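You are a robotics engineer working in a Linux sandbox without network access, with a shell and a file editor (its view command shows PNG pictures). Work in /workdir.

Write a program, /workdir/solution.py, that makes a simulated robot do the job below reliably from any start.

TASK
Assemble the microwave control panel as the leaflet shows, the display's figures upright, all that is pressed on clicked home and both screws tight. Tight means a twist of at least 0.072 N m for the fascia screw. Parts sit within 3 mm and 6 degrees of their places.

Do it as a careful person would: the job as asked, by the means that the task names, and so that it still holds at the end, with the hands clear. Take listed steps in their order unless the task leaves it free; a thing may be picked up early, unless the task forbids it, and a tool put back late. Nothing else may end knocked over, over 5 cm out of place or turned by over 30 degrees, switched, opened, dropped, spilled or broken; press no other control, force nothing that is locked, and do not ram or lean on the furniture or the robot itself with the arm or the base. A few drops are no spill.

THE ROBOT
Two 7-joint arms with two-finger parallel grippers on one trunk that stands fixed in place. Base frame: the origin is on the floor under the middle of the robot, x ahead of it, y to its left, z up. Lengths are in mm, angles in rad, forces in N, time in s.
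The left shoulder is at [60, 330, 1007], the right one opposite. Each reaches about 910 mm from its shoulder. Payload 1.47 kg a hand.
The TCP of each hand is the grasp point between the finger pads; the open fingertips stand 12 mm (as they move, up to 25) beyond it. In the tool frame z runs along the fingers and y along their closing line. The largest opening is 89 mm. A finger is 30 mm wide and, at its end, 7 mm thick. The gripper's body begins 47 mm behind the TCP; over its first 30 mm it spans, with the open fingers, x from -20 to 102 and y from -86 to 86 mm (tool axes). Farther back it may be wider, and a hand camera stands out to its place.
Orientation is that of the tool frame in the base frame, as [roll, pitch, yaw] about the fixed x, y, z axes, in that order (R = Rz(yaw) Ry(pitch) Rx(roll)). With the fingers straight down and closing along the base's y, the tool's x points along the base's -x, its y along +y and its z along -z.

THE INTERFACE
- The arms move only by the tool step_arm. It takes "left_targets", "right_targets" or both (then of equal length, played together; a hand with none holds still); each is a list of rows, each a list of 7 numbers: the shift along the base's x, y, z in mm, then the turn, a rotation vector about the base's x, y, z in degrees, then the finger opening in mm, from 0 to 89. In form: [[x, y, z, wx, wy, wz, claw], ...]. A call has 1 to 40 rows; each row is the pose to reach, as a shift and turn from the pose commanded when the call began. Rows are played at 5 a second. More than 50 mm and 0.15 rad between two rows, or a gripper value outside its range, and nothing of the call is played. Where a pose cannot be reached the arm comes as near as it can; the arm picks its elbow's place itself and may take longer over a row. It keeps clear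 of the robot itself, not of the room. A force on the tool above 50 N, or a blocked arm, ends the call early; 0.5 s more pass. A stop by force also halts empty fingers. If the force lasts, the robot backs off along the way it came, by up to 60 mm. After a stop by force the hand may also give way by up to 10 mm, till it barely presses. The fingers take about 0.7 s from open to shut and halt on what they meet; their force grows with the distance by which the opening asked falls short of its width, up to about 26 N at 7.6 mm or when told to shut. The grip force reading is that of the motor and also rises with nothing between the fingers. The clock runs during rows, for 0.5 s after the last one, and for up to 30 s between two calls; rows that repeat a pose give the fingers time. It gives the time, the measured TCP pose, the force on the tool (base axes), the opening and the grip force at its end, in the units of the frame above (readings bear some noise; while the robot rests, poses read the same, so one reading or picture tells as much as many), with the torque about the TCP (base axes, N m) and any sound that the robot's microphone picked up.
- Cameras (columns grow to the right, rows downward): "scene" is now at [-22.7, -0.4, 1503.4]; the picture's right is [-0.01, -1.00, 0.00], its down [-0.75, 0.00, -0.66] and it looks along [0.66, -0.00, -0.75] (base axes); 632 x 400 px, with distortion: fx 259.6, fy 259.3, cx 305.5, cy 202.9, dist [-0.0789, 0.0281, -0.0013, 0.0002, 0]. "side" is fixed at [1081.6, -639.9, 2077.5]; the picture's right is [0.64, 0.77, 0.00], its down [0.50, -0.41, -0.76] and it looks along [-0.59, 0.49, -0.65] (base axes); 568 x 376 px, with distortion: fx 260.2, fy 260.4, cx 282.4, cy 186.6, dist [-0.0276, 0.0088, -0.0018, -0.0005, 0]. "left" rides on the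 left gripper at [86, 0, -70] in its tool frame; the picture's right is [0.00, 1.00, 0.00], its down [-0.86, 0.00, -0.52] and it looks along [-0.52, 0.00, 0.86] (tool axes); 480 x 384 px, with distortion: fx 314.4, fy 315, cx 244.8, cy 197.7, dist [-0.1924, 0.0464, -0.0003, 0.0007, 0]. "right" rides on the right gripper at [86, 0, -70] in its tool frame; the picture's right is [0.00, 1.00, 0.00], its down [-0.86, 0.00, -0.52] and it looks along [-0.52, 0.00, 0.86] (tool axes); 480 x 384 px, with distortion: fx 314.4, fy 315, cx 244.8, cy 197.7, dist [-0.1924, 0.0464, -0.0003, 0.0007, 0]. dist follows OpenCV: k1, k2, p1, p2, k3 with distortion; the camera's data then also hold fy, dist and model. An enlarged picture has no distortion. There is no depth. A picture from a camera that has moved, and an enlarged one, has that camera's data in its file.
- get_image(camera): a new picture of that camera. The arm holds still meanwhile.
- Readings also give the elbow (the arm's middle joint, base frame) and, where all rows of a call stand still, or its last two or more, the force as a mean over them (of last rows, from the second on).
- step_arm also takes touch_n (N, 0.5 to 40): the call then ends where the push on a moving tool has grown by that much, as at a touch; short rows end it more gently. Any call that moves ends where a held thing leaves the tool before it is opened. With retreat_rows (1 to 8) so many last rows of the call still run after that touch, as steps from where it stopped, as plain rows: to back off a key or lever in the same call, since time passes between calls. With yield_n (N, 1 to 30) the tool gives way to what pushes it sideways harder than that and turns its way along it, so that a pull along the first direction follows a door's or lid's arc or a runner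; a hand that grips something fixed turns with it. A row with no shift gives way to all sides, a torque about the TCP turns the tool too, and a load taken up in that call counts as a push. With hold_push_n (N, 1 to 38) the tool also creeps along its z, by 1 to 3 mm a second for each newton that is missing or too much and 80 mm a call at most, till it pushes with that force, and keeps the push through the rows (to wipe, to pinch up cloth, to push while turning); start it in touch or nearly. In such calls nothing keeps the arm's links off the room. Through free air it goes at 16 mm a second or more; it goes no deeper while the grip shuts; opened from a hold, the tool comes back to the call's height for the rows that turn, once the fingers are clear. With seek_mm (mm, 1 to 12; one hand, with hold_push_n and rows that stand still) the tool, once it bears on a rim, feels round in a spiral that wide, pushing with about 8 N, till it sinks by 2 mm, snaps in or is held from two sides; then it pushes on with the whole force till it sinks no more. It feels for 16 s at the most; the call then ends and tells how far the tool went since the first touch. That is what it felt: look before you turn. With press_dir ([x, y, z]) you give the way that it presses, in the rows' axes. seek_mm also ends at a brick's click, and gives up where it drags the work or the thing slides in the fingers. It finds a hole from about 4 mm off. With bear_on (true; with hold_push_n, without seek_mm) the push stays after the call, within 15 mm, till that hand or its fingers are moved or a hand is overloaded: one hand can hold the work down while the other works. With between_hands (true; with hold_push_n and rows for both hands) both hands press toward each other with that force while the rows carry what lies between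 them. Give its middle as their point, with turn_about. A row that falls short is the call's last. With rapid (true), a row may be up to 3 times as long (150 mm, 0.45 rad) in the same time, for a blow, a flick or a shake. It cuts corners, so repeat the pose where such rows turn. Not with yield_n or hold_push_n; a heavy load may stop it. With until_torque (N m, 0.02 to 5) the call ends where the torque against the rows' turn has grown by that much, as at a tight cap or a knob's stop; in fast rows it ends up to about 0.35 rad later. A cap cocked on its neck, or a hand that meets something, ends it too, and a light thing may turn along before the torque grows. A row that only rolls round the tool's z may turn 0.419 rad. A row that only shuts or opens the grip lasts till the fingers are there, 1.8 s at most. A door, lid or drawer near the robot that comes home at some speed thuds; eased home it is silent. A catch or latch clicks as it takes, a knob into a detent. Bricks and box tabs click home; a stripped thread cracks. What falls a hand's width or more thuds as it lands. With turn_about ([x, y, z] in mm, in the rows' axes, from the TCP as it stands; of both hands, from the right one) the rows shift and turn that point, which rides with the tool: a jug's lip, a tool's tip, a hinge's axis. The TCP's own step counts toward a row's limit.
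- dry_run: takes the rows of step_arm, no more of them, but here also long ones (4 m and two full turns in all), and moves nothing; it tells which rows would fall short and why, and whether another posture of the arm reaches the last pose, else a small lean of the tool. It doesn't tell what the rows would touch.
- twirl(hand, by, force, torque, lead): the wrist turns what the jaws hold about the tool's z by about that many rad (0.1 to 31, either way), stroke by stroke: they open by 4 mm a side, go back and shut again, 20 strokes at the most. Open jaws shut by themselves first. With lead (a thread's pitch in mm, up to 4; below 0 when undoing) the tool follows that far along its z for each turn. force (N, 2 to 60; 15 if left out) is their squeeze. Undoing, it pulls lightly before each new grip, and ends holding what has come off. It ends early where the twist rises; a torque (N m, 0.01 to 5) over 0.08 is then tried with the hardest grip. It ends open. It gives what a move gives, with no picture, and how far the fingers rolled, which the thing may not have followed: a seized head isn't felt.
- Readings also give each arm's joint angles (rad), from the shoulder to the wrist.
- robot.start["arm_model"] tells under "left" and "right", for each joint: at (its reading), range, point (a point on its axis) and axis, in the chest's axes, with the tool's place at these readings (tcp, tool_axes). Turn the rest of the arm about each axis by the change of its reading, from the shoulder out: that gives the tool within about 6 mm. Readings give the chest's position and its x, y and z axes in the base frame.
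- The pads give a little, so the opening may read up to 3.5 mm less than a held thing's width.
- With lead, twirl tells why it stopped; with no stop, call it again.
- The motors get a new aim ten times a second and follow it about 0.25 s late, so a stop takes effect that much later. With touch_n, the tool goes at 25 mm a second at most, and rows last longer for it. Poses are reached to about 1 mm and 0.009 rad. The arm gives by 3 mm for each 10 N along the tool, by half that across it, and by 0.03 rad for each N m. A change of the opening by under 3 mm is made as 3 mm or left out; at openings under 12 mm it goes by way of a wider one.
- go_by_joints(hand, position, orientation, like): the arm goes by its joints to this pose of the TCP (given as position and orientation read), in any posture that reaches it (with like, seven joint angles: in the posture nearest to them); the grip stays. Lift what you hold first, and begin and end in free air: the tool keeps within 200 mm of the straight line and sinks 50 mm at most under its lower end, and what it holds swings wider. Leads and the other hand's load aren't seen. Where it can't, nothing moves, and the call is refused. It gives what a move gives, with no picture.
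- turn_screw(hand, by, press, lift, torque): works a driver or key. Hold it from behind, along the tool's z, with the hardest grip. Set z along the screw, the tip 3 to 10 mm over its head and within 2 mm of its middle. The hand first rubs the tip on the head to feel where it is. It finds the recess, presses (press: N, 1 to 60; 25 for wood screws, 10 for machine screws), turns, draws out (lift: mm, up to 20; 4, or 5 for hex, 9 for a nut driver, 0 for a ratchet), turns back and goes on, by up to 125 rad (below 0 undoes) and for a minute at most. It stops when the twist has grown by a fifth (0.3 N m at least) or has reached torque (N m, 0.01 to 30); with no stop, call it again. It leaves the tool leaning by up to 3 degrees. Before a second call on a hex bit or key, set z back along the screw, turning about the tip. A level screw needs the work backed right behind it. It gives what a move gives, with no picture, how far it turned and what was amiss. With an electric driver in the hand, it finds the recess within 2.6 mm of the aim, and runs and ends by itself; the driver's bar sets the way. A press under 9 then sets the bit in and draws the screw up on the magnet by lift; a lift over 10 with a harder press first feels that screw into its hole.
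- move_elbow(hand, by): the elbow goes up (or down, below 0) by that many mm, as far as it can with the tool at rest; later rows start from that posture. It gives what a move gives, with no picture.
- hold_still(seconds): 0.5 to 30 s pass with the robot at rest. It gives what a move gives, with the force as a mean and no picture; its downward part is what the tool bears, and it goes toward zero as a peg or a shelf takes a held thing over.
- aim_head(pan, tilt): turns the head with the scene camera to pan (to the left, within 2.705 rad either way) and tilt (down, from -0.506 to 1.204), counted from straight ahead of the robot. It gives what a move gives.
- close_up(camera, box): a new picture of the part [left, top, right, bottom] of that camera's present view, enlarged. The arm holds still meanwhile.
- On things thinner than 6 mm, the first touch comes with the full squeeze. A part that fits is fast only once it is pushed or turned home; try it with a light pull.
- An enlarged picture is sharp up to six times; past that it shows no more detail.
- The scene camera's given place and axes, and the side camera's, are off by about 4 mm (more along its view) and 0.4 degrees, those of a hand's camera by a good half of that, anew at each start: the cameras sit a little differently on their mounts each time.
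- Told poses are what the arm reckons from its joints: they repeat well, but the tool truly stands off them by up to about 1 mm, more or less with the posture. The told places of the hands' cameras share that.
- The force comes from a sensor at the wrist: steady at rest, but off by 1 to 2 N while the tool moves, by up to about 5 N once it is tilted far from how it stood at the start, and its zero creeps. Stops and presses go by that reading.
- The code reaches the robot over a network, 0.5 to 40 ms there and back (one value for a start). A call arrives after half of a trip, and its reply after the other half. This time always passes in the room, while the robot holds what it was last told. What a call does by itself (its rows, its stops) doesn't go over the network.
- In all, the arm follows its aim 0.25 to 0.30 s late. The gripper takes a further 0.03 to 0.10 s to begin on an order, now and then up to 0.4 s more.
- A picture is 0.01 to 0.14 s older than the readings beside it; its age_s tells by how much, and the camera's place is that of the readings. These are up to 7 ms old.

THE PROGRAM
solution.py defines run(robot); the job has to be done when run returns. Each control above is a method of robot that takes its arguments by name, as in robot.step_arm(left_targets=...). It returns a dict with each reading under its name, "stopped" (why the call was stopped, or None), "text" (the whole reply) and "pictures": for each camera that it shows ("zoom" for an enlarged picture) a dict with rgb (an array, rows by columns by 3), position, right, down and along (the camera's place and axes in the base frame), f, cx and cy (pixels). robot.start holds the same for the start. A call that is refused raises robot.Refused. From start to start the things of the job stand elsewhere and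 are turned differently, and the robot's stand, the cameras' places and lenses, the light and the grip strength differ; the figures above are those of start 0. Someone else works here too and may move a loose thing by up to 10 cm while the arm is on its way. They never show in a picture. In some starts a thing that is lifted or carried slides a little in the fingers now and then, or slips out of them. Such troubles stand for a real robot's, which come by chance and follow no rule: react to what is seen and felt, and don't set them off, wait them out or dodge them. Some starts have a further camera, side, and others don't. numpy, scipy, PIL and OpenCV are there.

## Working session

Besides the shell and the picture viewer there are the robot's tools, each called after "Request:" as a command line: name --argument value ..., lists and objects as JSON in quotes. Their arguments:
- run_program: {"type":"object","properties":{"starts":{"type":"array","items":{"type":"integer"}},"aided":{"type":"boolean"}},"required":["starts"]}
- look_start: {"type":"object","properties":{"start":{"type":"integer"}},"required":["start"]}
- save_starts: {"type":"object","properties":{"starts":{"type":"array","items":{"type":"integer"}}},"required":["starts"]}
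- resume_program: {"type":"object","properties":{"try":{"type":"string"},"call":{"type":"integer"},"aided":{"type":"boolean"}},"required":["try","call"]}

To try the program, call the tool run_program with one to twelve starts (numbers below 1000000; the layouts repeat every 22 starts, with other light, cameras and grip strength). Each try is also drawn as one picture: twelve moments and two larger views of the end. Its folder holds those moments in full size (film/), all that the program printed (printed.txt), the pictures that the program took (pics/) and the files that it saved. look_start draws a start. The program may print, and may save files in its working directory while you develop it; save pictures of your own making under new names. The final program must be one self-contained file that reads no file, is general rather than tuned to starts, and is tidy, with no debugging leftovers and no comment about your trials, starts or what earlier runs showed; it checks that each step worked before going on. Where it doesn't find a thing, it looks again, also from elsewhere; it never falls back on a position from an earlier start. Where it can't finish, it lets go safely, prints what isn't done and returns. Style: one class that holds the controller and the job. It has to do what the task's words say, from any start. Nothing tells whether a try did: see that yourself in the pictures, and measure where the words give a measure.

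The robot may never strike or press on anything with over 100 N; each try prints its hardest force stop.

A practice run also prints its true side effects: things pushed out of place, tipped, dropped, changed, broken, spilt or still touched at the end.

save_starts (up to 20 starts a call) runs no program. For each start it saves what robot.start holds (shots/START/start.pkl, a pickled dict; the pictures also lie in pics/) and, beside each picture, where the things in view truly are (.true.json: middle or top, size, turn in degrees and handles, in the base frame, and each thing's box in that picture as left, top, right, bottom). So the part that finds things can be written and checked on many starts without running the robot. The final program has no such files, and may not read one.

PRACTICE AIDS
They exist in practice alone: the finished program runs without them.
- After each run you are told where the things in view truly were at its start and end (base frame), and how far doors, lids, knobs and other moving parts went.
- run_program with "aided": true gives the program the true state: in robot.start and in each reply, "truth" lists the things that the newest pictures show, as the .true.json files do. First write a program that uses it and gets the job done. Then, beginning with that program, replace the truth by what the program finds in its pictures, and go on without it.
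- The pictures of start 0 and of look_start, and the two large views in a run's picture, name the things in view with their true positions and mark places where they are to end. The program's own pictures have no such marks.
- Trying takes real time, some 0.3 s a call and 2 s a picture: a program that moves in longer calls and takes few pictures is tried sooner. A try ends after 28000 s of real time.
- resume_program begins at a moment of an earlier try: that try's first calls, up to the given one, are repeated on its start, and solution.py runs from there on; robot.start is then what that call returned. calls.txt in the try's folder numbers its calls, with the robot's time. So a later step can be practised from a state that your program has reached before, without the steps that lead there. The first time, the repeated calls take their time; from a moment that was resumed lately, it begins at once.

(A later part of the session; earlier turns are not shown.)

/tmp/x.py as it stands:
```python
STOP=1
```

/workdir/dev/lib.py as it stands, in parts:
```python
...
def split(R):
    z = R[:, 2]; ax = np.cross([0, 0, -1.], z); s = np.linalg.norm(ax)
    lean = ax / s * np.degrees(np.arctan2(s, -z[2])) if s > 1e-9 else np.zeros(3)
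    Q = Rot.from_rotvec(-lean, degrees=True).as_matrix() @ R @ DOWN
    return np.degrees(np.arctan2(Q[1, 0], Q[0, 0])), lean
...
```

Request:
run_program --starts '[198,199,200,201,202,203,204,205,206,207,208,86]' --aided false

```text
start 198: the program ran to its end; ended at 1301 s after 865 calls; force stops 0; side effects: none; picture: runs/104_start198/film.png
truly, at the start (base frame, mm): panel housing middle [608.0, 13.0, 759.0], turned -72.0 degrees; panel circuit board middle [741.0, 29.0, 768.0], turned -89.0 degrees; panel fascia middle [818.0, 6.0, 755.0], turned -93.0 degrees; display module middle [625.0, 312.0, 751.0], turned -60.0 degrees; plug-in relay middle [672.0, 218.0, 748.0], turned -90.0 degrees; plug-in relay middle [593.0, 395.0, 748.0], turned -120.0 degrees; buzzer middle [641.0, 413.0, 747.0], turned -75.0 degrees; blue panel button middle [744.0, -180.0, 746.0], turned -92.0 degrees; yellow panel button middle [567.0, -229.0, 746.0], turned -113.0 degrees; white panel button middle [641.0, -315.0, 746.0], turned -109.0 degrees; red panel button middle [698.0, -195.0, 746.0], turned -86.0 degrees; green panel button middle [557.0, -271.0, 746.0], turned -89.0 degrees; panel knob middle [688.0, 324.0, 748.0], turned -73.0 degrees; panel knob middle [762.0, 415.0, 748.0], turned -73.0 degrees
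truly, at the end (base frame, mm): panel housing middle [607.0, 13.0, 759.0], turned -71.0 degrees; panel circuit board middle [607.0, 13.0, 774.0], turned -71.0 degrees; panel fascia middle [607.0, 13.0, 767.0], turned -72.0 degrees; display module middle [584.0, 79.0, 769.0], turned -71.0 degrees; plug-in relay middle [639.0, -48.0, 767.0], turned -72.0 degrees; plug-in relay middle [627.0, -12.0, 767.0], turned -71.0 degrees; buzzer middle [651.0, -81.0, 765.0], turned -55.0 degrees; blue panel button middle [591.0, 22.0, 789.0], turned -73.0 degrees; yellow panel button middle [599.0, -2.0, 789.0], turned -19.0 degrees; white panel button middle [608.0, -27.0, 789.0], turned -15.0 degrees; red panel button middle [616.0, -52.0, 789.0], turned -8.0 degrees; green panel button middle [624.0, -76.0, 789.0], turned 5.0 degrees; panel knob middle [647.0, -106.0, 792.0], turned -115.0 degrees; panel knob middle [566.0, 132.0, 792.0], turned -99.0 degrees; fascia screw middle [658.0, -137.0, 777.0], turned -130.0 degrees; fascia screw block middle [712.0, -266.0, 748.0], turned -115.0 degrees
The panel is assembled.

start 199: the program ran to its end; ended at 1345 s after 865 calls; force stops 0; side effects: none; picture: runs/104_start199/film.png
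truly, at the start (base frame, mm): panel housing middle [643.0, 70.0, 759.0], turned -85.0 degrees; panel circuit board middle [740.0, 50.0, 768.0], turned -90.0 degrees; panel fascia middle [822.0, 78.0, 755.0], turned -94.0 degrees; display module middle [610.0, 300.0, 751.0], turned -63.0 degrees; plug-in relay middle [678.0, 282.0, 748.0], turned -82.0 degrees; plug-in relay middle [628.0, 366.0, 748.0], turned -71.0 degrees; buzzer middle [603.0, 447.0, 747.0], turned -50.0 degrees; blue panel button middle [741.0, -251.0, 746.0], turned -63.0 degrees; yellow panel button middle [564.0, -164.0, 746.0], turned -86.0 degrees; white panel button middle [602.0, -272.0, 746.0], turned -88.0 degrees; red panel button middle [707.0, -153.0, 746.0], turned -95.0 degrees; green panel button middle [719.0, -193.0, 746.0], turned -88.0 degrees; panel knob middle [719.0, 332.0, 748.0], turned -116.0 degrees; panel knob middle [774.0, 387.0, 748.0], turned -104.0 degrees; fascia screw middle [777.0, -156.0, 757.0], turned -98.0 degrees; fascia screw middle [772.0, -192.0, 757.0], turned -98.0 degrees
truly, at the end (base frame, mm): panel housing middle [642.0, 70.0, 759.0], turned -85.0 degrees; panel circuit board middle [642.0, 70.0, 774.0], turned -85.0 degrees; panel fascia middle [642.0, 70.0, 767.0], turned -85.0 degrees; display module middle [636.0, 140.0, 769.0], turned -85.0 degrees; plug-in relay middle [659.0, 3.0, 767.0], turned -85.0 degrees; plug-in relay middle [656.0, 41.0, 767.0], turned -85.0 degrees; buzzer middle [663.0, -31.0, 765.0], turned -44.0 degrees; blue panel button middle [629.0, 83.0, 789.0], turned -25.0 degrees; yellow panel button middle [631.0, 57.0, 789.0], turned -110.0 degrees; white panel button middle [634.0, 31.0, 789.0], turned -7.0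 degrees; red panel button middle [636.0, 5.0, 789.0], turned -29.0 degrees; green panel button middle [638.0, -21.0, 789.0], turned -23.0 degrees; panel knob middle [631.0, 196.0, 792.0], turned -112.0 degrees; panel knob middle [654.0, -55.0, 792.0], turned -144.0 degrees; fascia screw middle [657.0, -87.0, 777.0], turned -117.0 degrees; fascia screw middle [628.0, 227.0, 777.0], turned -88.0 degrees
The panel is assembled.

start 200: the program ran to its end; ended at 1266 s after 860 calls; force stops 0; side effects: none; picture: runs/104_start200/film.png
truly, at the start (base frame, mm): panel housing middle [600.0, 32.0, 759.0], turned -97.0 degrees; panel circuit board middle [718.0, 21.0, 768.0], turned -87.0 degrees; panel fascia middle [824.0, -54.0, 755.0], turned -93.0 degrees; display module middle [612.0, 343.0, 751.0], turned -100.0 degrees; plug-in relay middle [732.0, 205.0, 748.0], turned -79.0 degrees; plug-in relay middle [568.0, 387.0, 748.0], turned -124.0 degrees; buzzer middle [678.0, 403.0, 747.0], turned -108.0 degrees; blue panel button middle [549.0, -196.0, 746.0], turned -95.0 degrees; yellow panel button middle [611.0, -200.0, 746.0], turned -116.0 degrees; white panel button middle [664.0, -299.0, 746.0], turned -104.0 degrees; red panel button middle [653.0, -212.0, 746.0], turned -93.0 degrees; green panel button middle [592.0, -274.0, 746.0], turned -109.0 degrees; panel knob middle [676.0, 345.0, 748.0], turned -118.0 degrees; panel knob middle [744.0, 299.0, 748.0], turned -100.0 degrees; fascia screw middle [704.0, -194.0, 757.0], turned -75.0 degrees; fascia screw middle [713.0, -229.0, 757.0], turned -75.0 degrees
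truly, at the end (base frame, mm): panel housing middle [600.0, 33.0, 759.0], turned -97.0 degrees; panel circuit board middle [600.0, 33.0, 774.0], turned -97.0 degrees; panel fascia middle [600.0, 33.0, 767.0], turned -97.0 degrees; display module middle [609.0, 103.0, 770.0], turned -97.0 degrees; plug-in relay middle [607.0, 2.0, 767.0], turned -97.0 degrees; plug-in relay middle [602.0, -36.0, 767.0], turned -97.0 degrees; buzzer middle [599.0, -71.0, 765.0], turned -98.0 degrees; blue panel button middle [590.0, 49.0, 789.0], turned -72.0 degrees; yellow panel button middle [587.0, 23.0, 789.0], turned -62.0 degrees; white panel button middle [583.0, -3.0, 789.0], turned -37.0 degrees; red panel button middle [580.0, -29.0, 789.0], turned -35.0 degrees; green panel button middle [577.0, -55.0, 789.0], turned -38.0 degrees; panel knob middle [616.0, 158.0, 792.0], turned -125.0 degrees; panel knob middle [584.0, -92.0, 792.0], turned -152.0 degrees; fascia screw middle [580.0, -124.0, 777.0], turned -91.0 degrees; fascia screw middle [620.0, 190.0, 777.0], turned -82.0 degrees
The panel is assembled.

start 201: the program ran to its end; ended at 1306 s after 873 calls; force stops 0; side effects: none; picture: runs/104_start201/film.png
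truly, at the start (base frame, mm): panel housing middle [611.0, 50.0, 759.0], turned -90.0 degrees; panel circuit board middle [749.0, 17.0, 768.0], turned -89.0 degrees; panel fascia middle [832.0, -16.0, 755.0], turned -86.0 degrees; display module middle [643.0, 307.0, 751.0], turned -116.0 degrees; plug-in relay middle [783.0, 197.0, 748.0], turned -71.0 degrees; blue panel button middle [575.0, -203.0, 746.0], turned -80.0 degrees; yellow panel button middle [542.0, -155.0, 746.0], turned -72.0 degrees; white panel button middle [525.0, -214.0, 746.0], turned -115.0 degrees; red panel button middle [693.0, -98.0, 746.0], turned -67.0 degrees; green panel button middle [559.0, -250.0, 746.0], turned -73.0 degrees; panel knob middle [730.0, 234.0, 748.0], turned -76.0 degrees; panel knob middle [858.0, 368.0, 748.0], turned -123.0 degrees; fascia screw middle [734.0, -177.0, 757.0], turned -82.0 degrees; fascia screw middle [738.0, -212.0, 757.0], turned -82.0 degrees; fascia screw block middle [736.0, -195.0, 748.0], turned -82.0 degrees; purple screwdriver middle [746.0, -317.0, 755.0], turned 5.0 degrees
truly, at the end (base frame, mm): panel housing middle [611.0, 50.0, 759.0], turned -90.0 degrees; panel circuit board middle [610.0, 50.0, 774.0], turned -90.0 degrees; panel fascia middle [611.0, 51.0, 767.0], turned -90.0 degrees; display module middle [611.0, 120.0, 769.0], turned -90.0 degrees; plug-in relay middle [621.0, -18.0, 767.0], turned -90.0 degrees; white panel button middle [598.0, 13.0, 789.0], turned -52.0 degrees; red panel button middle [598.0, -13.0, 789.0], turned -6.0 degrees; green panel button middle [598.0, -39.0, 789.0], turned 11.0 degrees; panel knob middle [611.0, 176.0, 792.0], turned -61.0 degrees; panel knob middle [610.0, -76.0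, 792.0], turned -153.0 degrees; fascia screw middle [610.0, -108.0, 777.0], turned -103.0 degrees; purple screwdriver middle [746.0, -317.0, 755.0], turned 5.0 degrees
The panel is assembled.

start 202: the program ran to its end; ended at 1281 s after 862 calls; force stops 0; side effects: none; picture: runs/104_start202/film.png
truly, at the start (base frame, mm): panel housing middle [598.0, 49.0, 759.0], turned -85.0 degrees; panel circuit board middle [707.0, 88.0, 768.0], turned -91.0 degrees; panel fascia middle [830.0, 46.0, 755.0], turned -89.0 degrees; display module middle [606.0, 310.0, 751.0], turned -68.0 degrees; plug-in relay middle [680.0, 269.0, 748.0], turned -100.0 degrees; plug-in relay middle [787.0, 247.0, 748.0], turned -101.0 degrees; buzzer middle [725.0, 401.0, 747.0], turned -118.0 degrees; blue panel button middle [756.0, -140.0, 746.0], turned -100.0 degrees; yellow panel button middle [524.0, -90.0, 746.0], turned -91.0 degrees; white panel button middle [618.0, -206.0, 746.0], turned -123.0 degrees; red panel button middle [622.0, -162.0, 746.0], turned -118.0 degrees; green panel button middle [565.0, -277.0, 746.0], turned -99.0 degrees; panel knob middle [901.0, 199.0, 748.0], turned -100.0 degrees; panel knob middle [646.0, 376.0, 748.0], turned -67.0 degrees; fascia screw middle [730.0, -211.0, 757.0], turned -103.0 degrees; fascia screw middle [722.0, -246.0, 757.0], turned -103.0 degrees
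truly, at the end (base frame, mm): panel housing middle [598.0, 49.0, 759.0], turned -86.0 degrees; panel circuit board middle [598.0, 49.0, 774.0], turned -86.0 degrees; panel fascia middle [598.0, 49.0, 767.0], turned -86.0 degrees; display module middle [593.0, 119.0, 770.0], turned -86.0 degrees; plug-in relay middle [611.0, 20.0, 767.0], turned -86.0 degrees; plug-in relay middle [614.0, -18.0, 767.0], turned -86.0 degrees; buzzer middle [617.0, -53.0, 765.0], turned -99.0 degrees; blue panel button middle [585.0, 62.0, 789.0], turned -82.0 degrees; yellow panel button middle [587.0, 36.0, 789.0], turned -43.0 degrees; white panel button middle [589.0, 10.0, 789.0], turned -70.0 degrees; red panel button middle [591.0, -16.0, 789.0], turned -54.0 degrees; green panel button middle [593.0, -42.0, 789.0], turned -21.0 degrees; panel knob middle [607.0, -77.0, 792.0], turned -126.0 degrees; panel knob middle [589.0, 175.0, 792.0], turned -63.0 degrees; fascia screw middle [586.0, 207.0, 777.0], turned -102.0 degrees; fascia screw middle [610.0, -109.0, 777.0], turned -111.0 degrees
The panel is assembled.

start 203: the program ran to its end; ended at 1333 s after 878 calls; force stops 0; side effects: none; picture: runs/104_start203/film.png
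truly, at the start (base frame, mm): panel housing middle [614.0, 76.0, 759.0], turned -87.0 degrees; panel circuit board middle [725.0, 112.0, 768.0], turned -82.0 degrees; panel fascia middle [837.0, -9.0, 755.0], turned -98.0 degrees; display module middle [533.0, 242.0, 751.0], turned -95.0 degrees; plug-in relay middle [636.0, 287.0, 748.0], turned -105.0 degrees; plug-in relay middle [653.0, 326.0, 748.0], turned -110.0 degrees; buzzer middle [577.0, 407.0, 747.0], turned -82.0 degrees; blue panel button middle [557.0, -155.0, 746.0], turned -123.0 degrees; yellow panel button middle [684.0, -124.0, 746.0], turned -107.0 degrees; white panel button middle [591.0, -192.0, 746.0], turned -94.0 degrees; red panel button middle [741.0, -154.0, 746.0], turned -105.0 degrees; green panel button middle [688.0, -285.0, 746.0], turned -101.0 degrees; panel knob middle [879.0, 241.0, 748.0], turned -117.0 degrees; panel knob middle [808.0, 254.0, 748.0], turned -118.0 degrees; fascia screw middle [747.0, -237.0, 757.0], turned -82.0 degrees; fascia screw middle [752.0, -273.0, 757.0], turned -82.0 degrees
truly, at the end (base frame, mm): panel housing middle [614.0, 76.0, 759.0], turned -88.0 degrees; panel circuit board middle [613.0, 76.0, 774.0], turned -88.0 degrees; panel fascia middle [613.0, 76.0, 767.0], turned -88.0 degrees; display module middle [610.0, 146.0, 769.0], turned -88.0 degrees; plug-in relay middle [625.0, 46.0, 767.0], turned -88.0 degrees; plug-in relay middle [627.0, 8.0, 767.0], turned -88.0 degrees; buzzer middle [629.0, -27.0, 765.0], turned -80.0 degrees; blue panel button middle [601.0, 89.0, 789.0], turned -106.0 degrees; yellow panel button middle [602.0, 63.0, 789.0], turned -46.0 degrees; white panel button middle [603.0, 37.0, 789.0], turned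 -31.0 degrees; red panel button middle [604.0, 11.0, 789.0], turned -43.0 degrees; green panel button middle [605.0, -15.0, 789.0], turned -23.0 degrees; panel knob middle [618.0, -50.0, 792.0], turned -145.0 degrees; panel knob middle [608.0, 202.0, 792.0], turned -116.0 degrees; fascia screw middle [620.0, -82.0, 777.0], turned -105.0 degrees; fascia screw middle [607.0, 234.0, 777.0], turned -74.0 degrees
The panel is assembled.

start 204: the program ran to its end; ended at 1450 s after 962 calls; force stops 0; side effects: none; picture: runs/104_start204/film.png
truly, at the start (base frame, mm): panel housing middle [622.0, 50.0, 759.0], turned -97.0 degrees; panel circuit board middle [734.0, 24.0, 768.0], turned -89.0 degrees; panel fascia middle [826.0, 84.0, 755.0], turned -94.0 degrees; display module middle [724.0, 222.0, 751.0], turned -53.0 degrees; plug-in relay middle [610.0, 330.0, 748.0], turned -55.0 degrees; plug-in relay middle [570.0, 342.0, 748.0], turned -88.0 degrees; buzzer middle [632.0, 418.0, 747.0], turned -112.0 degrees; blue panel button middle [565.0, -187.0, 746.0], turned -58.0 degrees; yellow panel button middle [522.0, -214.0, 746.0], turned -67.0 degrees; white panel button middle [712.0, -180.0, 746.0], turned -79.0 degrees; red panel button middle [658.0, -189.0, 746.0], turned -65.0 degrees; green panel button middle [614.0, -209.0, 746.0], turned -99.0 degrees; panel knob middle [683.0, 353.0, 748.0], turned -95.0 degrees; panel knob middle [730.0, 409.0, 748.0], turned -81.0 degrees; fascia screw middle [735.0, -222.0, 757.0], turned -92.0 degrees; fascia screw middle [734.0, -258.0, 757.0], turned -92.0 degrees
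truly, at the end (base frame, mm): panel housing middle [621.0, 50.0, 759.0], turned -97.0 degrees; panel circuit board middle [621.0, 50.0, 774.0], turned -97.0 degrees; panel fascia middle [621.0, 50.0, 767.0], turned -97.0 degrees; display module middle [630.0, 120.0, 770.0], turned -97.0 degrees; plug-in relay middle [623.0, -19.0, 767.0], turned -97.0 degrees; plug-in relay middle [628.0, 19.0, 767.0], turned -97.0 degrees; buzzer middle [620.0, -54.0, 765.0], turned -119.0 degrees; blue panel button middle [611.0, 66.0, 789.0], turned -36.0 degrees; yellow panel button middle [607.0, 40.0, 789.0], turned -14.0 degrees; white panel button middle [604.0, 14.0, 789.0], turned 18.0 degrees; red panel button middle [601.0, -12.0, 789.0], turned -12.0 degrees; green panel button middle [598.0, -38.0, 789.0], turned -46.0 degrees; panel knob middle [636.0, 175.0, 792.0], turned -102.0 degrees; panel knob middle [605.0, -75.0, 792.0], turned -132.0 degrees; fascia screw middle [602.0, -107.0, 777.0], turned -84.0 degrees; purple screwdriver middle [759.0, -376.0, 755.0], turned 0.0 degrees
Try 1 to tighten the left screw failed: the screw does not get tight.
The panel is assembled.

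start 205: the program ran to its end; ended at 1476 s after 989 calls; force stops 0; side effects: none; picture: runs/104_start205/film.png
truly, at the start (base frame, mm): panel housing middle [605.0, 14.0, 759.0], turned -73.0 degrees; panel circuit board middle [733.0, 64.0, 768.0], turned -89.0 degrees; panel fascia middle [811.0, 82.0, 755.0], turned -89.0 degrees; display module middle [572.0, 290.0, 751.0], turned -70.0 degrees; plug-in relay middle [666.0, 222.0, 748.0], turned -72.0 degrees; plug-in relay middle [664.0, 361.0, 748.0], turned -121.0 degrees; buzzer middle [784.0, 391.0, 747.0], turned -123.0 degrees; blue panel button middle [660.0, -250.0, 746.0], turned -98.0 degrees; yellow panel button middle [566.0, -199.0, 746.0], turned -90.0 degrees; white panel button middle [744.0, -259.0, 746.0], turned -93.0 degrees; red panel button middle [702.0, -210.0, 746.0], turned -103.0 degrees; green panel button middle [596.0, -260.0, 746.0], turned -69.0 degrees; panel knob middle [734.0, 270.0, 748.0], turned -61.0 degrees; panel knob middle [763.0, 343.0, 748.0], turned -103.0 degrees; fascia screw middle [753.0, -132.0, 757.0], turned -80.0 degrees; fascia screw middle [760.0, -167.0, 757.0], turned -80.0 degrees
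truly, at the end (base frame, mm): panel housing middle [605.0, 14.0, 759.0], turned -73.0 degrees; panel circuit board middle [605.0, 14.0, 774.0], turned -73.0 degrees; panel fascia middle [605.0, 14.0, 767.0], turned -73.0 degrees; display module middle [584.0, 81.0, 769.0], turned -73.0 degrees; plug-in relay middle [635.0, -48.0, 767.0], turned -73.0 degrees; plug-in relay middle [624.0, -11.0, 767.0], turned -73.0 degrees; buzzer middle [647.0, -81.0, 765.0], turned 135.0 degrees; blue panel button middle [589.0, 24.0, 789.0], turned -81.0 degrees; yellow panel button middle [597.0, -1.0, 789.0], turned -13.0 degrees; white panel button middle [605.0, -26.0, 789.0], turned -16.0 degrees; red panel button middle [612.0, -51.0, 789.0], turned -27.0 degrees; green panel button middle [620.0, -76.0, 789.0], turned 23.0 degrees; panel knob middle [568.0, 134.0, 792.0], turned -87.0 degrees; panel knob middle [642.0, -106.0, 792.0], turned -146.0 degrees; fascia screw middle [559.0, 165.0, 777.0], turned -72.0 degrees; fascia screw middle [652.0, -137.0, 777.0], turned -101.0 degrees
Try 1 to click a relay on failed: the part slipped out of the fingers.
The panel is assembled.

start 206: the program ran to its end; ended at 690 s after 578 calls; force stops 0; side effects: none; picture: runs/104_start206/film.png
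truly, at the start (base frame, mm): panel housing middle [599.0, 63.0, 759.0], turned -103.0 degrees; panel circuit board middle [737.0, 35.0, 768.0], turned -88.0 degrees; panel fascia middle [815.0, 54.0, 755.0], turned -93.0 degrees; display module middle [560.0, 318.0, 751.0], turned -79.0 degrees; plug-in relay middle [747.0, 209.0, 748.0], turned -71.0 degrees; plug-in relay middle [607.0, 306.0, 748.0], turned -98.0 degrees; buzzer middle [783.0, 357.0, 747.0], turned -119.0 degrees; blue panel button middle [654.0, -146.0, 746.0], turned -129.0 degrees; yellow panel button middle [545.0, -166.0, 746.0], turned -122.0 degrees; white panel button middle [592.0, -280.0, 746.0], turned -92.0 degrees; red panel button middle [641.0, -217.0, 746.0], turned -86.0 degrees; green panel button middle [548.0, -207.0, 746.0], turned -112.0 degrees; panel knob middle [819.0, 289.0, 748.0], turned -97.0 degrees; panel knob middle [718.0, 330.0, 748.0], turned -83.0 degrees; fascia screw middle [708.0, -196.0, 757.0], turned -62.0 degrees; fascia screw middle [725.0, -227.0, 757.0], turned -62.0 degrees
truly, at the end (base frame, mm): panel housing middle [599.0, 63.0, 759.0], turned -103.0 degrees; panel circuit board middle [598.0, 63.0, 774.0], turned -103.0 degrees; panel fascia middle [815.0, 54.0, 755.0], turned -93.0 degrees; display module middle [614.0, 131.0, 769.0], turned -103.0 degrees; plug-in relay middle [602.0, 31.0, 767.0], turned -103.0 degrees; plug-in relay middle [622.0, 148.0, 789.0], turned -143.0 degrees; buzzer middle [587.0, -40.0, 765.0], turned -129.0 degrees; blue panel button middle [654.0, -146.0, 746.0], turned -129.0 degrees; yellow panel button middle [545.0, -166.0, 746.0], turned -122.0 degrees; white panel button middle [592.0, -280.0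, 746.0], turned -92.0 degrees; red panel button middle [641.0, -217.0, 746.0], turned -86.0 degrees; panel knob middle [819.0, 289.0, 748.0], turned -97.0 degrees; panel knob middle [718.0, 330.0, 748.0], turned -83.0 degrees; purple screwdriver middle [636.0, -366.0, 755.0], turned 1.0 degrees
Try 1 to lay the board in failed: the part slipped out of the fingers.
Try 1 to click a buzzer on failed: it is not where it was seen.
Try 1 to click a relay on failed: the left arm stopped on its way: stopped (left hand): the held thing left the tool; the commanded pose is now the measured one.
Try 1 to click a relay on failed: the relay is nowhere to be seen.
Try 2 to click a relay on failed: the relay is nowhere to be seen.
Try 3 to click a relay on failed: the relay is nowhere to be seen.
Try 4 to click a relay on failed: the relay is nowhere to be seen.
Try 5 to click a relay on failed: the relay is nowhere to be seen.
Try 6 to click a relay on failed: the relay is nowhere to be seen.
Not done: click a relay on, fit the fascia, set the left screw in, set the right screw in, tighten the left screw, tighten the right screw, read the buttons' colours, click button 1 on, click button 2 on, click button 3 on, click button 4 on, click button 5 on, click knob 1 on, click knob 2 on.

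start 207: the program ran to its end; ended at 1283 s after 921 calls; force stops 0; side effects: none; picture: runs/104_start207/film.png
truly, at the start (base frame, mm): panel housing middle [625.0, 23.0, 759.0], turned -90.0 degrees; panel circuit board middle [709.0, 21.0, 768.0], turned -92.0 degrees; panel fascia middle [830.0, -18.0, 755.0], turned -86.0 degrees; display module middle [606.0, 277.0, 751.0], turned -60.0 degrees; plug-in relay middle [664.0, 228.0, 748.0], turned -105.0 degrees; plug-in relay middle [662.0, 270.0, 748.0], turned -119.0 degrees; buzzer middle [759.0, 299.0, 747.0], turned -64.0 degrees; blue panel button middle [775.0, -258.0, 746.0], turned -65.0 degrees; yellow panel button middle [544.0, -120.0, 746.0], turned -75.0 degrees; white panel button middle [566.0, -325.0, 746.0], turned -116.0 degrees; red panel button middle [569.0, -198.0, 746.0], turned -124.0 degrees; green panel button middle [574.0, -254.0, 746.0], turned -86.0 degrees; panel knob middle [741.0, 229.0, 748.0], turned -89.0 degrees; panel knob middle [815.0, 295.0, 748.0], turned -65.0 degrees; fascia screw middle [718.0, -224.0, 757.0], turned -91.0 degrees; fascia screw middle [718.0, -260.0, 757.0], turned -91.0 degrees
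truly, at the end (base frame, mm): panel housing middle [624.0, 24.0, 759.0], turned -90.0 degrees; panel circuit board middle [624.0, 24.0, 774.0], turned -90.0 degrees; panel fascia middle [624.0, 24.0, 767.0], turned -90.0 degrees; display module middle [624.0, 94.0, 769.0], turned -90.0 degrees; plug-in relay middle [635.0, -44.0, 767.0], turned -90.0 degrees; plug-in relay middle [635.0, -6.0, 767.0], turned -90.0 degrees; buzzer middle [636.0, -79.0, 765.0], turned -34.0 degrees; blue panel button middle [612.0, 38.0, 789.0], turned -34.0 degrees; yellow panel button middle [612.0, 12.0, 789.0], turned -105.0 degrees; red panel button middle [612.0, -40.0, 789.0], turned -65.0 degrees; green panel button middle [612.0, -66.0, 789.0], turned -26.0 degrees; panel knob middle [624.0, 150.0, 792.0], turned -76.0 degrees; panel knob middle [624.0, -102.0, 792.0], turned -111.0 degrees; fascia screw middle [624.0, 182.0, 777.0], turned -85.0 degrees; fascia screw middle [624.0, -134.0, 777.0], turned -101.0 degrees
Try 1 to click a display on failed: it is not where it was seen.
Try 1 to click a relay on failed: the part slipped out of the fingers.
The panel is assembled.

start 208: the program ran to its end; ended at 1315 s after 898 calls; force stops 0; side effects: none; picture: runs/104_start208/film.png
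truly, at the start (base frame, mm): panel housing middle [624.0, 23.0, 759.0], turned -81.0 degrees; panel circuit board middle [739.0, 65.0, 768.0], turned -88.0 degrees; panel fascia middle [817.0, 25.0, 755.0], turned -88.0 degrees; display module middle [644.0, 341.0, 751.0], turned -80.0 degrees; plug-in relay middle [588.0, 310.0, 748.0], turned -68.0 degrees; plug-in relay middle [715.0, 359.0, 748.0], turned -61.0 degrees; buzzer middle [614.0, 408.0, 747.0], turned -99.0 degrees; blue panel button middle [667.0, -275.0, 746.0], turned -79.0 degrees; yellow panel button middle [534.0, -180.0, 746.0], turned -81.0 degrees; white panel button middle [569.0, -203.0, 746.0], turned -79.0 degrees; red panel button middle [653.0, -217.0, 746.0], turned -108.0 degrees; green panel button middle [524.0, -251.0, 746.0], turned -67.0 degrees; panel knob middle [837.0, 250.0, 748.0], turned -60.0 degrees; panel knob middle [774.0, 307.0, 748.0], turned -128.0 degrees; fascia screw middle [736.0, -188.0, 757.0], turned -69.0 degrees; fascia screw middle [750.0, -222.0, 757.0], turned -69.0 degrees
truly, at the end (base frame, mm): panel housing middle [623.0, 23.0, 759.0], turned -81.0 degrees; panel circuit board middle [623.0, 23.0, 774.0], turned -81.0 degrees; panel fascia middle [623.0, 24.0, 767.0], turned -82.0 degrees; display module middle [613.0, 92.0, 770.0], turned -81.0 degrees; plug-in relay middle [638.0, -5.0, 767.0], turned -81.0 degrees; plug-in relay middle [644.0, -43.0, 767.0], turned -82.0 degrees; buzzer middle [650.0, -77.0, 765.0], turned -91.0 degrees; blue panel button middle [609.0, 35.0, 789.0], turned -40.0 degrees; yellow panel button middle [613.0, 9.0, 789.0], turned -102.0 degrees; white panel button middle [617.0, -16.0, 789.0], turned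 -12.0 degrees; red panel button middle [621.0, -42.0, 789.0], turned -39.0 degrees; green panel button middle [625.0, -68.0, 789.0], turned 2.0 degrees; panel knob middle [642.0, -102.0, 792.0], turned -96.0 degrees; panel knob middle [604.0, 148.0, 792.0], turned -164.0 degrees; fascia screw middle [647.0, -133.0, 777.0], turned -86.0 degrees; purple screwdriver middle [763.0, -385.0, 755.0], turned 11.0 degrees
Try 1 to click a relay on failed: it is not where it was seen.
The panel is assembled.

start 86: the program ran to its end; ended at 1320 s after 884 calls; force stops 0; side effects: none; picture: runs/104_start86/film.png
truly, at the start (base frame, mm): panel housing middle [600.0, 36.0, 759.0], turned -79.0 degrees; panel circuit board middle [739.0, 58.0, 768.0], turned -98.0 degrees; panel fascia middle [836.0, 84.0, 755.0], turned -94.0 degrees; display module middle [638.0, 307.0, 751.0], turned -109.0 degrees; plug-in relay middle [741.0, 240.0, 748.0], turned -69.0 degrees; plug-in relay middle [574.0, 271.0, 748.0], turned -80.0 degrees; buzzer middle [722.0, 398.0, 747.0], turned -114.0 degrees; blue panel button middle [696.0, -129.0, 746.0], turned -87.0 degrees; yellow panel button middle [738.0, -131.0, 746.0], turned -94.0 degrees; white panel button middle [707.0, -289.0, 746.0], turned -115.0 degrees; red panel button middle [614.0, -208.0, 746.0], turned -94.0 degrees; green panel button middle [616.0, -255.0, 746.0], turned -90.0 degrees; panel knob middle [709.0, 326.0, 748.0], turned -56.0 degrees; panel knob middle [783.0, 292.0, 748.0], turned -57.0 degrees; fascia screw middle [729.0, -189.0, 757.0], turned -120.0 degrees; fascia screw middle [711.0, -220.0, 757.0], turned -120.0 degrees
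truly, at the end (base frame, mm): panel housing middle [600.0, 36.0, 759.0], turned -79.0 degrees; panel circuit board middle [600.0, 36.0, 774.0], turned -79.0 degrees; panel fascia middle [600.0, 35.0, 767.0], turned -79.0 degrees; display module middle [586.0, 105.0, 769.0], turned -78.0 degrees; plug-in relay middle [624.0, -29.0, 767.0], turned -79.0 degrees; plug-in relay middle [616.0, 9.0, 767.0], turned -79.0 degrees; buzzer middle [632.0, -63.0, 765.0], turned -87.0 degrees; red panel button middle [601.0, -29.0, 789.0], turned -23.0 degrees; green panel button middle [606.0, -55.0, 789.0], turned -18.0 degrees; panel knob middle [575.0, 160.0, 792.0], turned -90.0 degrees; panel knob middle [624.0, -88.0, 792.0], turned -91.0 degrees; fascia screw middle [631.0, -119.0, 777.0], turned -139.0 degrees; purple screwdriver middle [740.0, -362.0, 755.0], turned 6.0 degrees
Try 1 to click a relay on failed: it is not where it was seen.
The panel is assembled.
```

```bash
cd /workdir; cp src/main.py src/main_v15.py; python3 - <<'EOF'
import glob
for d in sorted(glob.glob('runs/104_*')):
    rows=[l.split() for l in open(d+'/calls.txt')]
    t=[float(r[1]) for r in rows]; n=[r[3] for r in rows]
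    dt=[0]+[round(b-a,1) for a,b in zip(t,t[1:])]
    # find runs of step_arm longer than 70 calls
    i=0; out=[]
    while i<len(n):
        j=i
        while j<len(n) and n[j]=='step_arm': j+=1
        if j-i>70:
            seg=dt[i:j]
            k=max(k for k in range(len(seg)-3) if seg[k]>2.3 and seg[k+1]<1.0 and 1.0<seg[k+2]<1.4)
            out.append([seg[k+4+5*m] for m in range(5)])
        i=j+1
    print(d[-8:], out)
EOF
cat dev/dropway.py; cat dev/build.sh dev/b.sh; sed -n '/^def restore/,$p' dev/debug.py | cut -c1-220
```

```text
start198 [[2.6, 2.6, 13.3, 13.1, 13.3], [2.6, 2.6, 9.3, 12.2, 4.4]]
start199 [[2.6, 2.5, 13.4, 13.0, 13.0], [2.5, 2.5, 14.2, 13.4, 7.4]]
start200 [[2.6, 2.5, 12.2, 4.8, 12.9], [2.6, 2.4, 6.0, 2.7, 2.7]]
start201 [[2.6, 2.6, 13.0, 13.3, 13.4], [2.6, 2.5, 5.0, 11.6, 5.9]]
start202 [[2.6, 2.6, 13.0, 12.9, 12.9], [2.5, 2.6, 4.4, 2.5, 7.3]]
start203 [[2.6, 2.6, 13.0, 7.9, 13.3], [2.6, 2.6, 12.6, 13.8, 13.7]]
start204 [[8.2, 8.2, 8.2, 8.2, 8.4], [2.5, 2.5, 2.8, 2.6, 3.7], [2.5, 2.6, 11.2, 2.7, 13.4]]
start205 [[2.6, 2.6, 11.2, 7.6, 7.2], [2.7, 2.5, 4.7, 12.6, 4.2]]
start206 []
start207 [[2.6, 2.5, 2.6, 2.6, 2.5], [2.6, 2.6, 5.2, 2.6, 3.9]]
def run(robot):
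    d = Dev(robot); fetch = d.fetch; done = set()
    rng = np.random.default_rng(int(abs(robot.start['left_position'][0]) * 10) + SEED)
    def fake(name, seat):
        fetch(name, seat)
        if seat in done or name in ('board', 'screw'): return
        done.add(seat); (h, part), = d.held.items()
        d.park(OTHER[h])
        a = d.overhead(h, d.aim[h]); b = d.overhead(h, d.panel.pose @ shift(*seat) @ inv(part.in_hand))
        f = rng.uniform(0, 0.7); p = moved(a, change(a, b) * f)
        for _ in range(20):
            if abs(carry(inv(d.panel.pose), (p @ part.in_hand)[:3, 3])[:2] / (190, 50)).max() > 1: break
            f *= 0.9; p = moved(a, change(a, b) * f)
        d.travel(h, p); d.glide(h, moved(d.aim[h], np.r_[0, 0, -rng.uniform(0, 50), rng.normal(0, 6, 3)]))
        print('dropped', name, round(f, 2)); d.log('DROP', name, f, _p(d.pose(h) @ part.in_hand))
        d.held.pop(h); d.grip(h, part.span + 12); d.fallen.add(name)
        raise RuntimeError('dropped')
    d.fetch = fake
    try: d.run()
    except SystemExit: pass
SEED = 1
#!/bin/bash
cd /workdir; cat src/main.py dev/debug.py "$@" > solution.py; python3 -c "import ast;ast.parse(open('solution.py').read())"
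#!/bin/bash
# usage: dev/b.sh "python statements"
echo -e "$1" > /tmp/x.py; /workdir/dev/build.sh /tmp/x.py
def restore(robot, path):
    c = pickle.load(open('/workdir/runs/' + path + '.pkl', 'rb')); robot.start['pictures'] = c['optics']; robot.start.setdefault('arm_model', c.get('model'))
    d = Dev(robot); vars(d).update(c); d.clicked = not c['loose'] if 'loose' in c else c['clicked']; d.t0 = _time.time(); d.skip = d.step; d.step = 0; return d
KEEP = False; CALLS0 = 0; STOP = 99; RESUME = None
def run(robot):
    try: (restore(robot, RESUME) if RESUME else Dev(robot)).run()
    except SystemExit: pass
    except RuntimeError as e: print('GAVE UP', e)
_pick = PanelAssembler.pick
def _pk(s, part, plan):
    if lie_of(part.pose) is not UPRIGHT: s.log('  pick fallen', plan.hand, plan.span, _p(part.pose @ plan.grip), f'tilt {_tilt(part.pose @ plan.grip):.0f} crowd {s.crowding(part, part.pose @ plan.grip, plan.span):.1f}')
    return _pick(s, part, plan)
_wrap('dislodge', lambda s, r, p: 'done')
_wrap('plan_from_above', lambda s, r, p, *a: f'{r.hand} {r.span:.0f} {_p(p.pose @ r.grip)} tilt {_tilt(p.pose @ r.grip):.0f} crowd {s.crowding(p, p.pose @ r.grip, r.span):.1f}')
_wrap('take', lambda s, r, h, p, plan, t: f'{p.span} err {_f(change(p.pose @ plan.grip, s.pose(h))[:3])}' if t > 3 else None)
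_wrap('recognise', lambda s, r, p, g, v, f: f'{p.name} {len(v)} lie {[i for i, l in enumerate(LIES) if l is lie_of(r[0])][0]} q {r[1]:.2f} {_p(s.middle(p, r[0]))}' if f and r[1] > 0.4 else None)Traceback (most recent call last):
  File "<stdin>", line 13, in <module>
ValueError: max() iterable argument is empty
```

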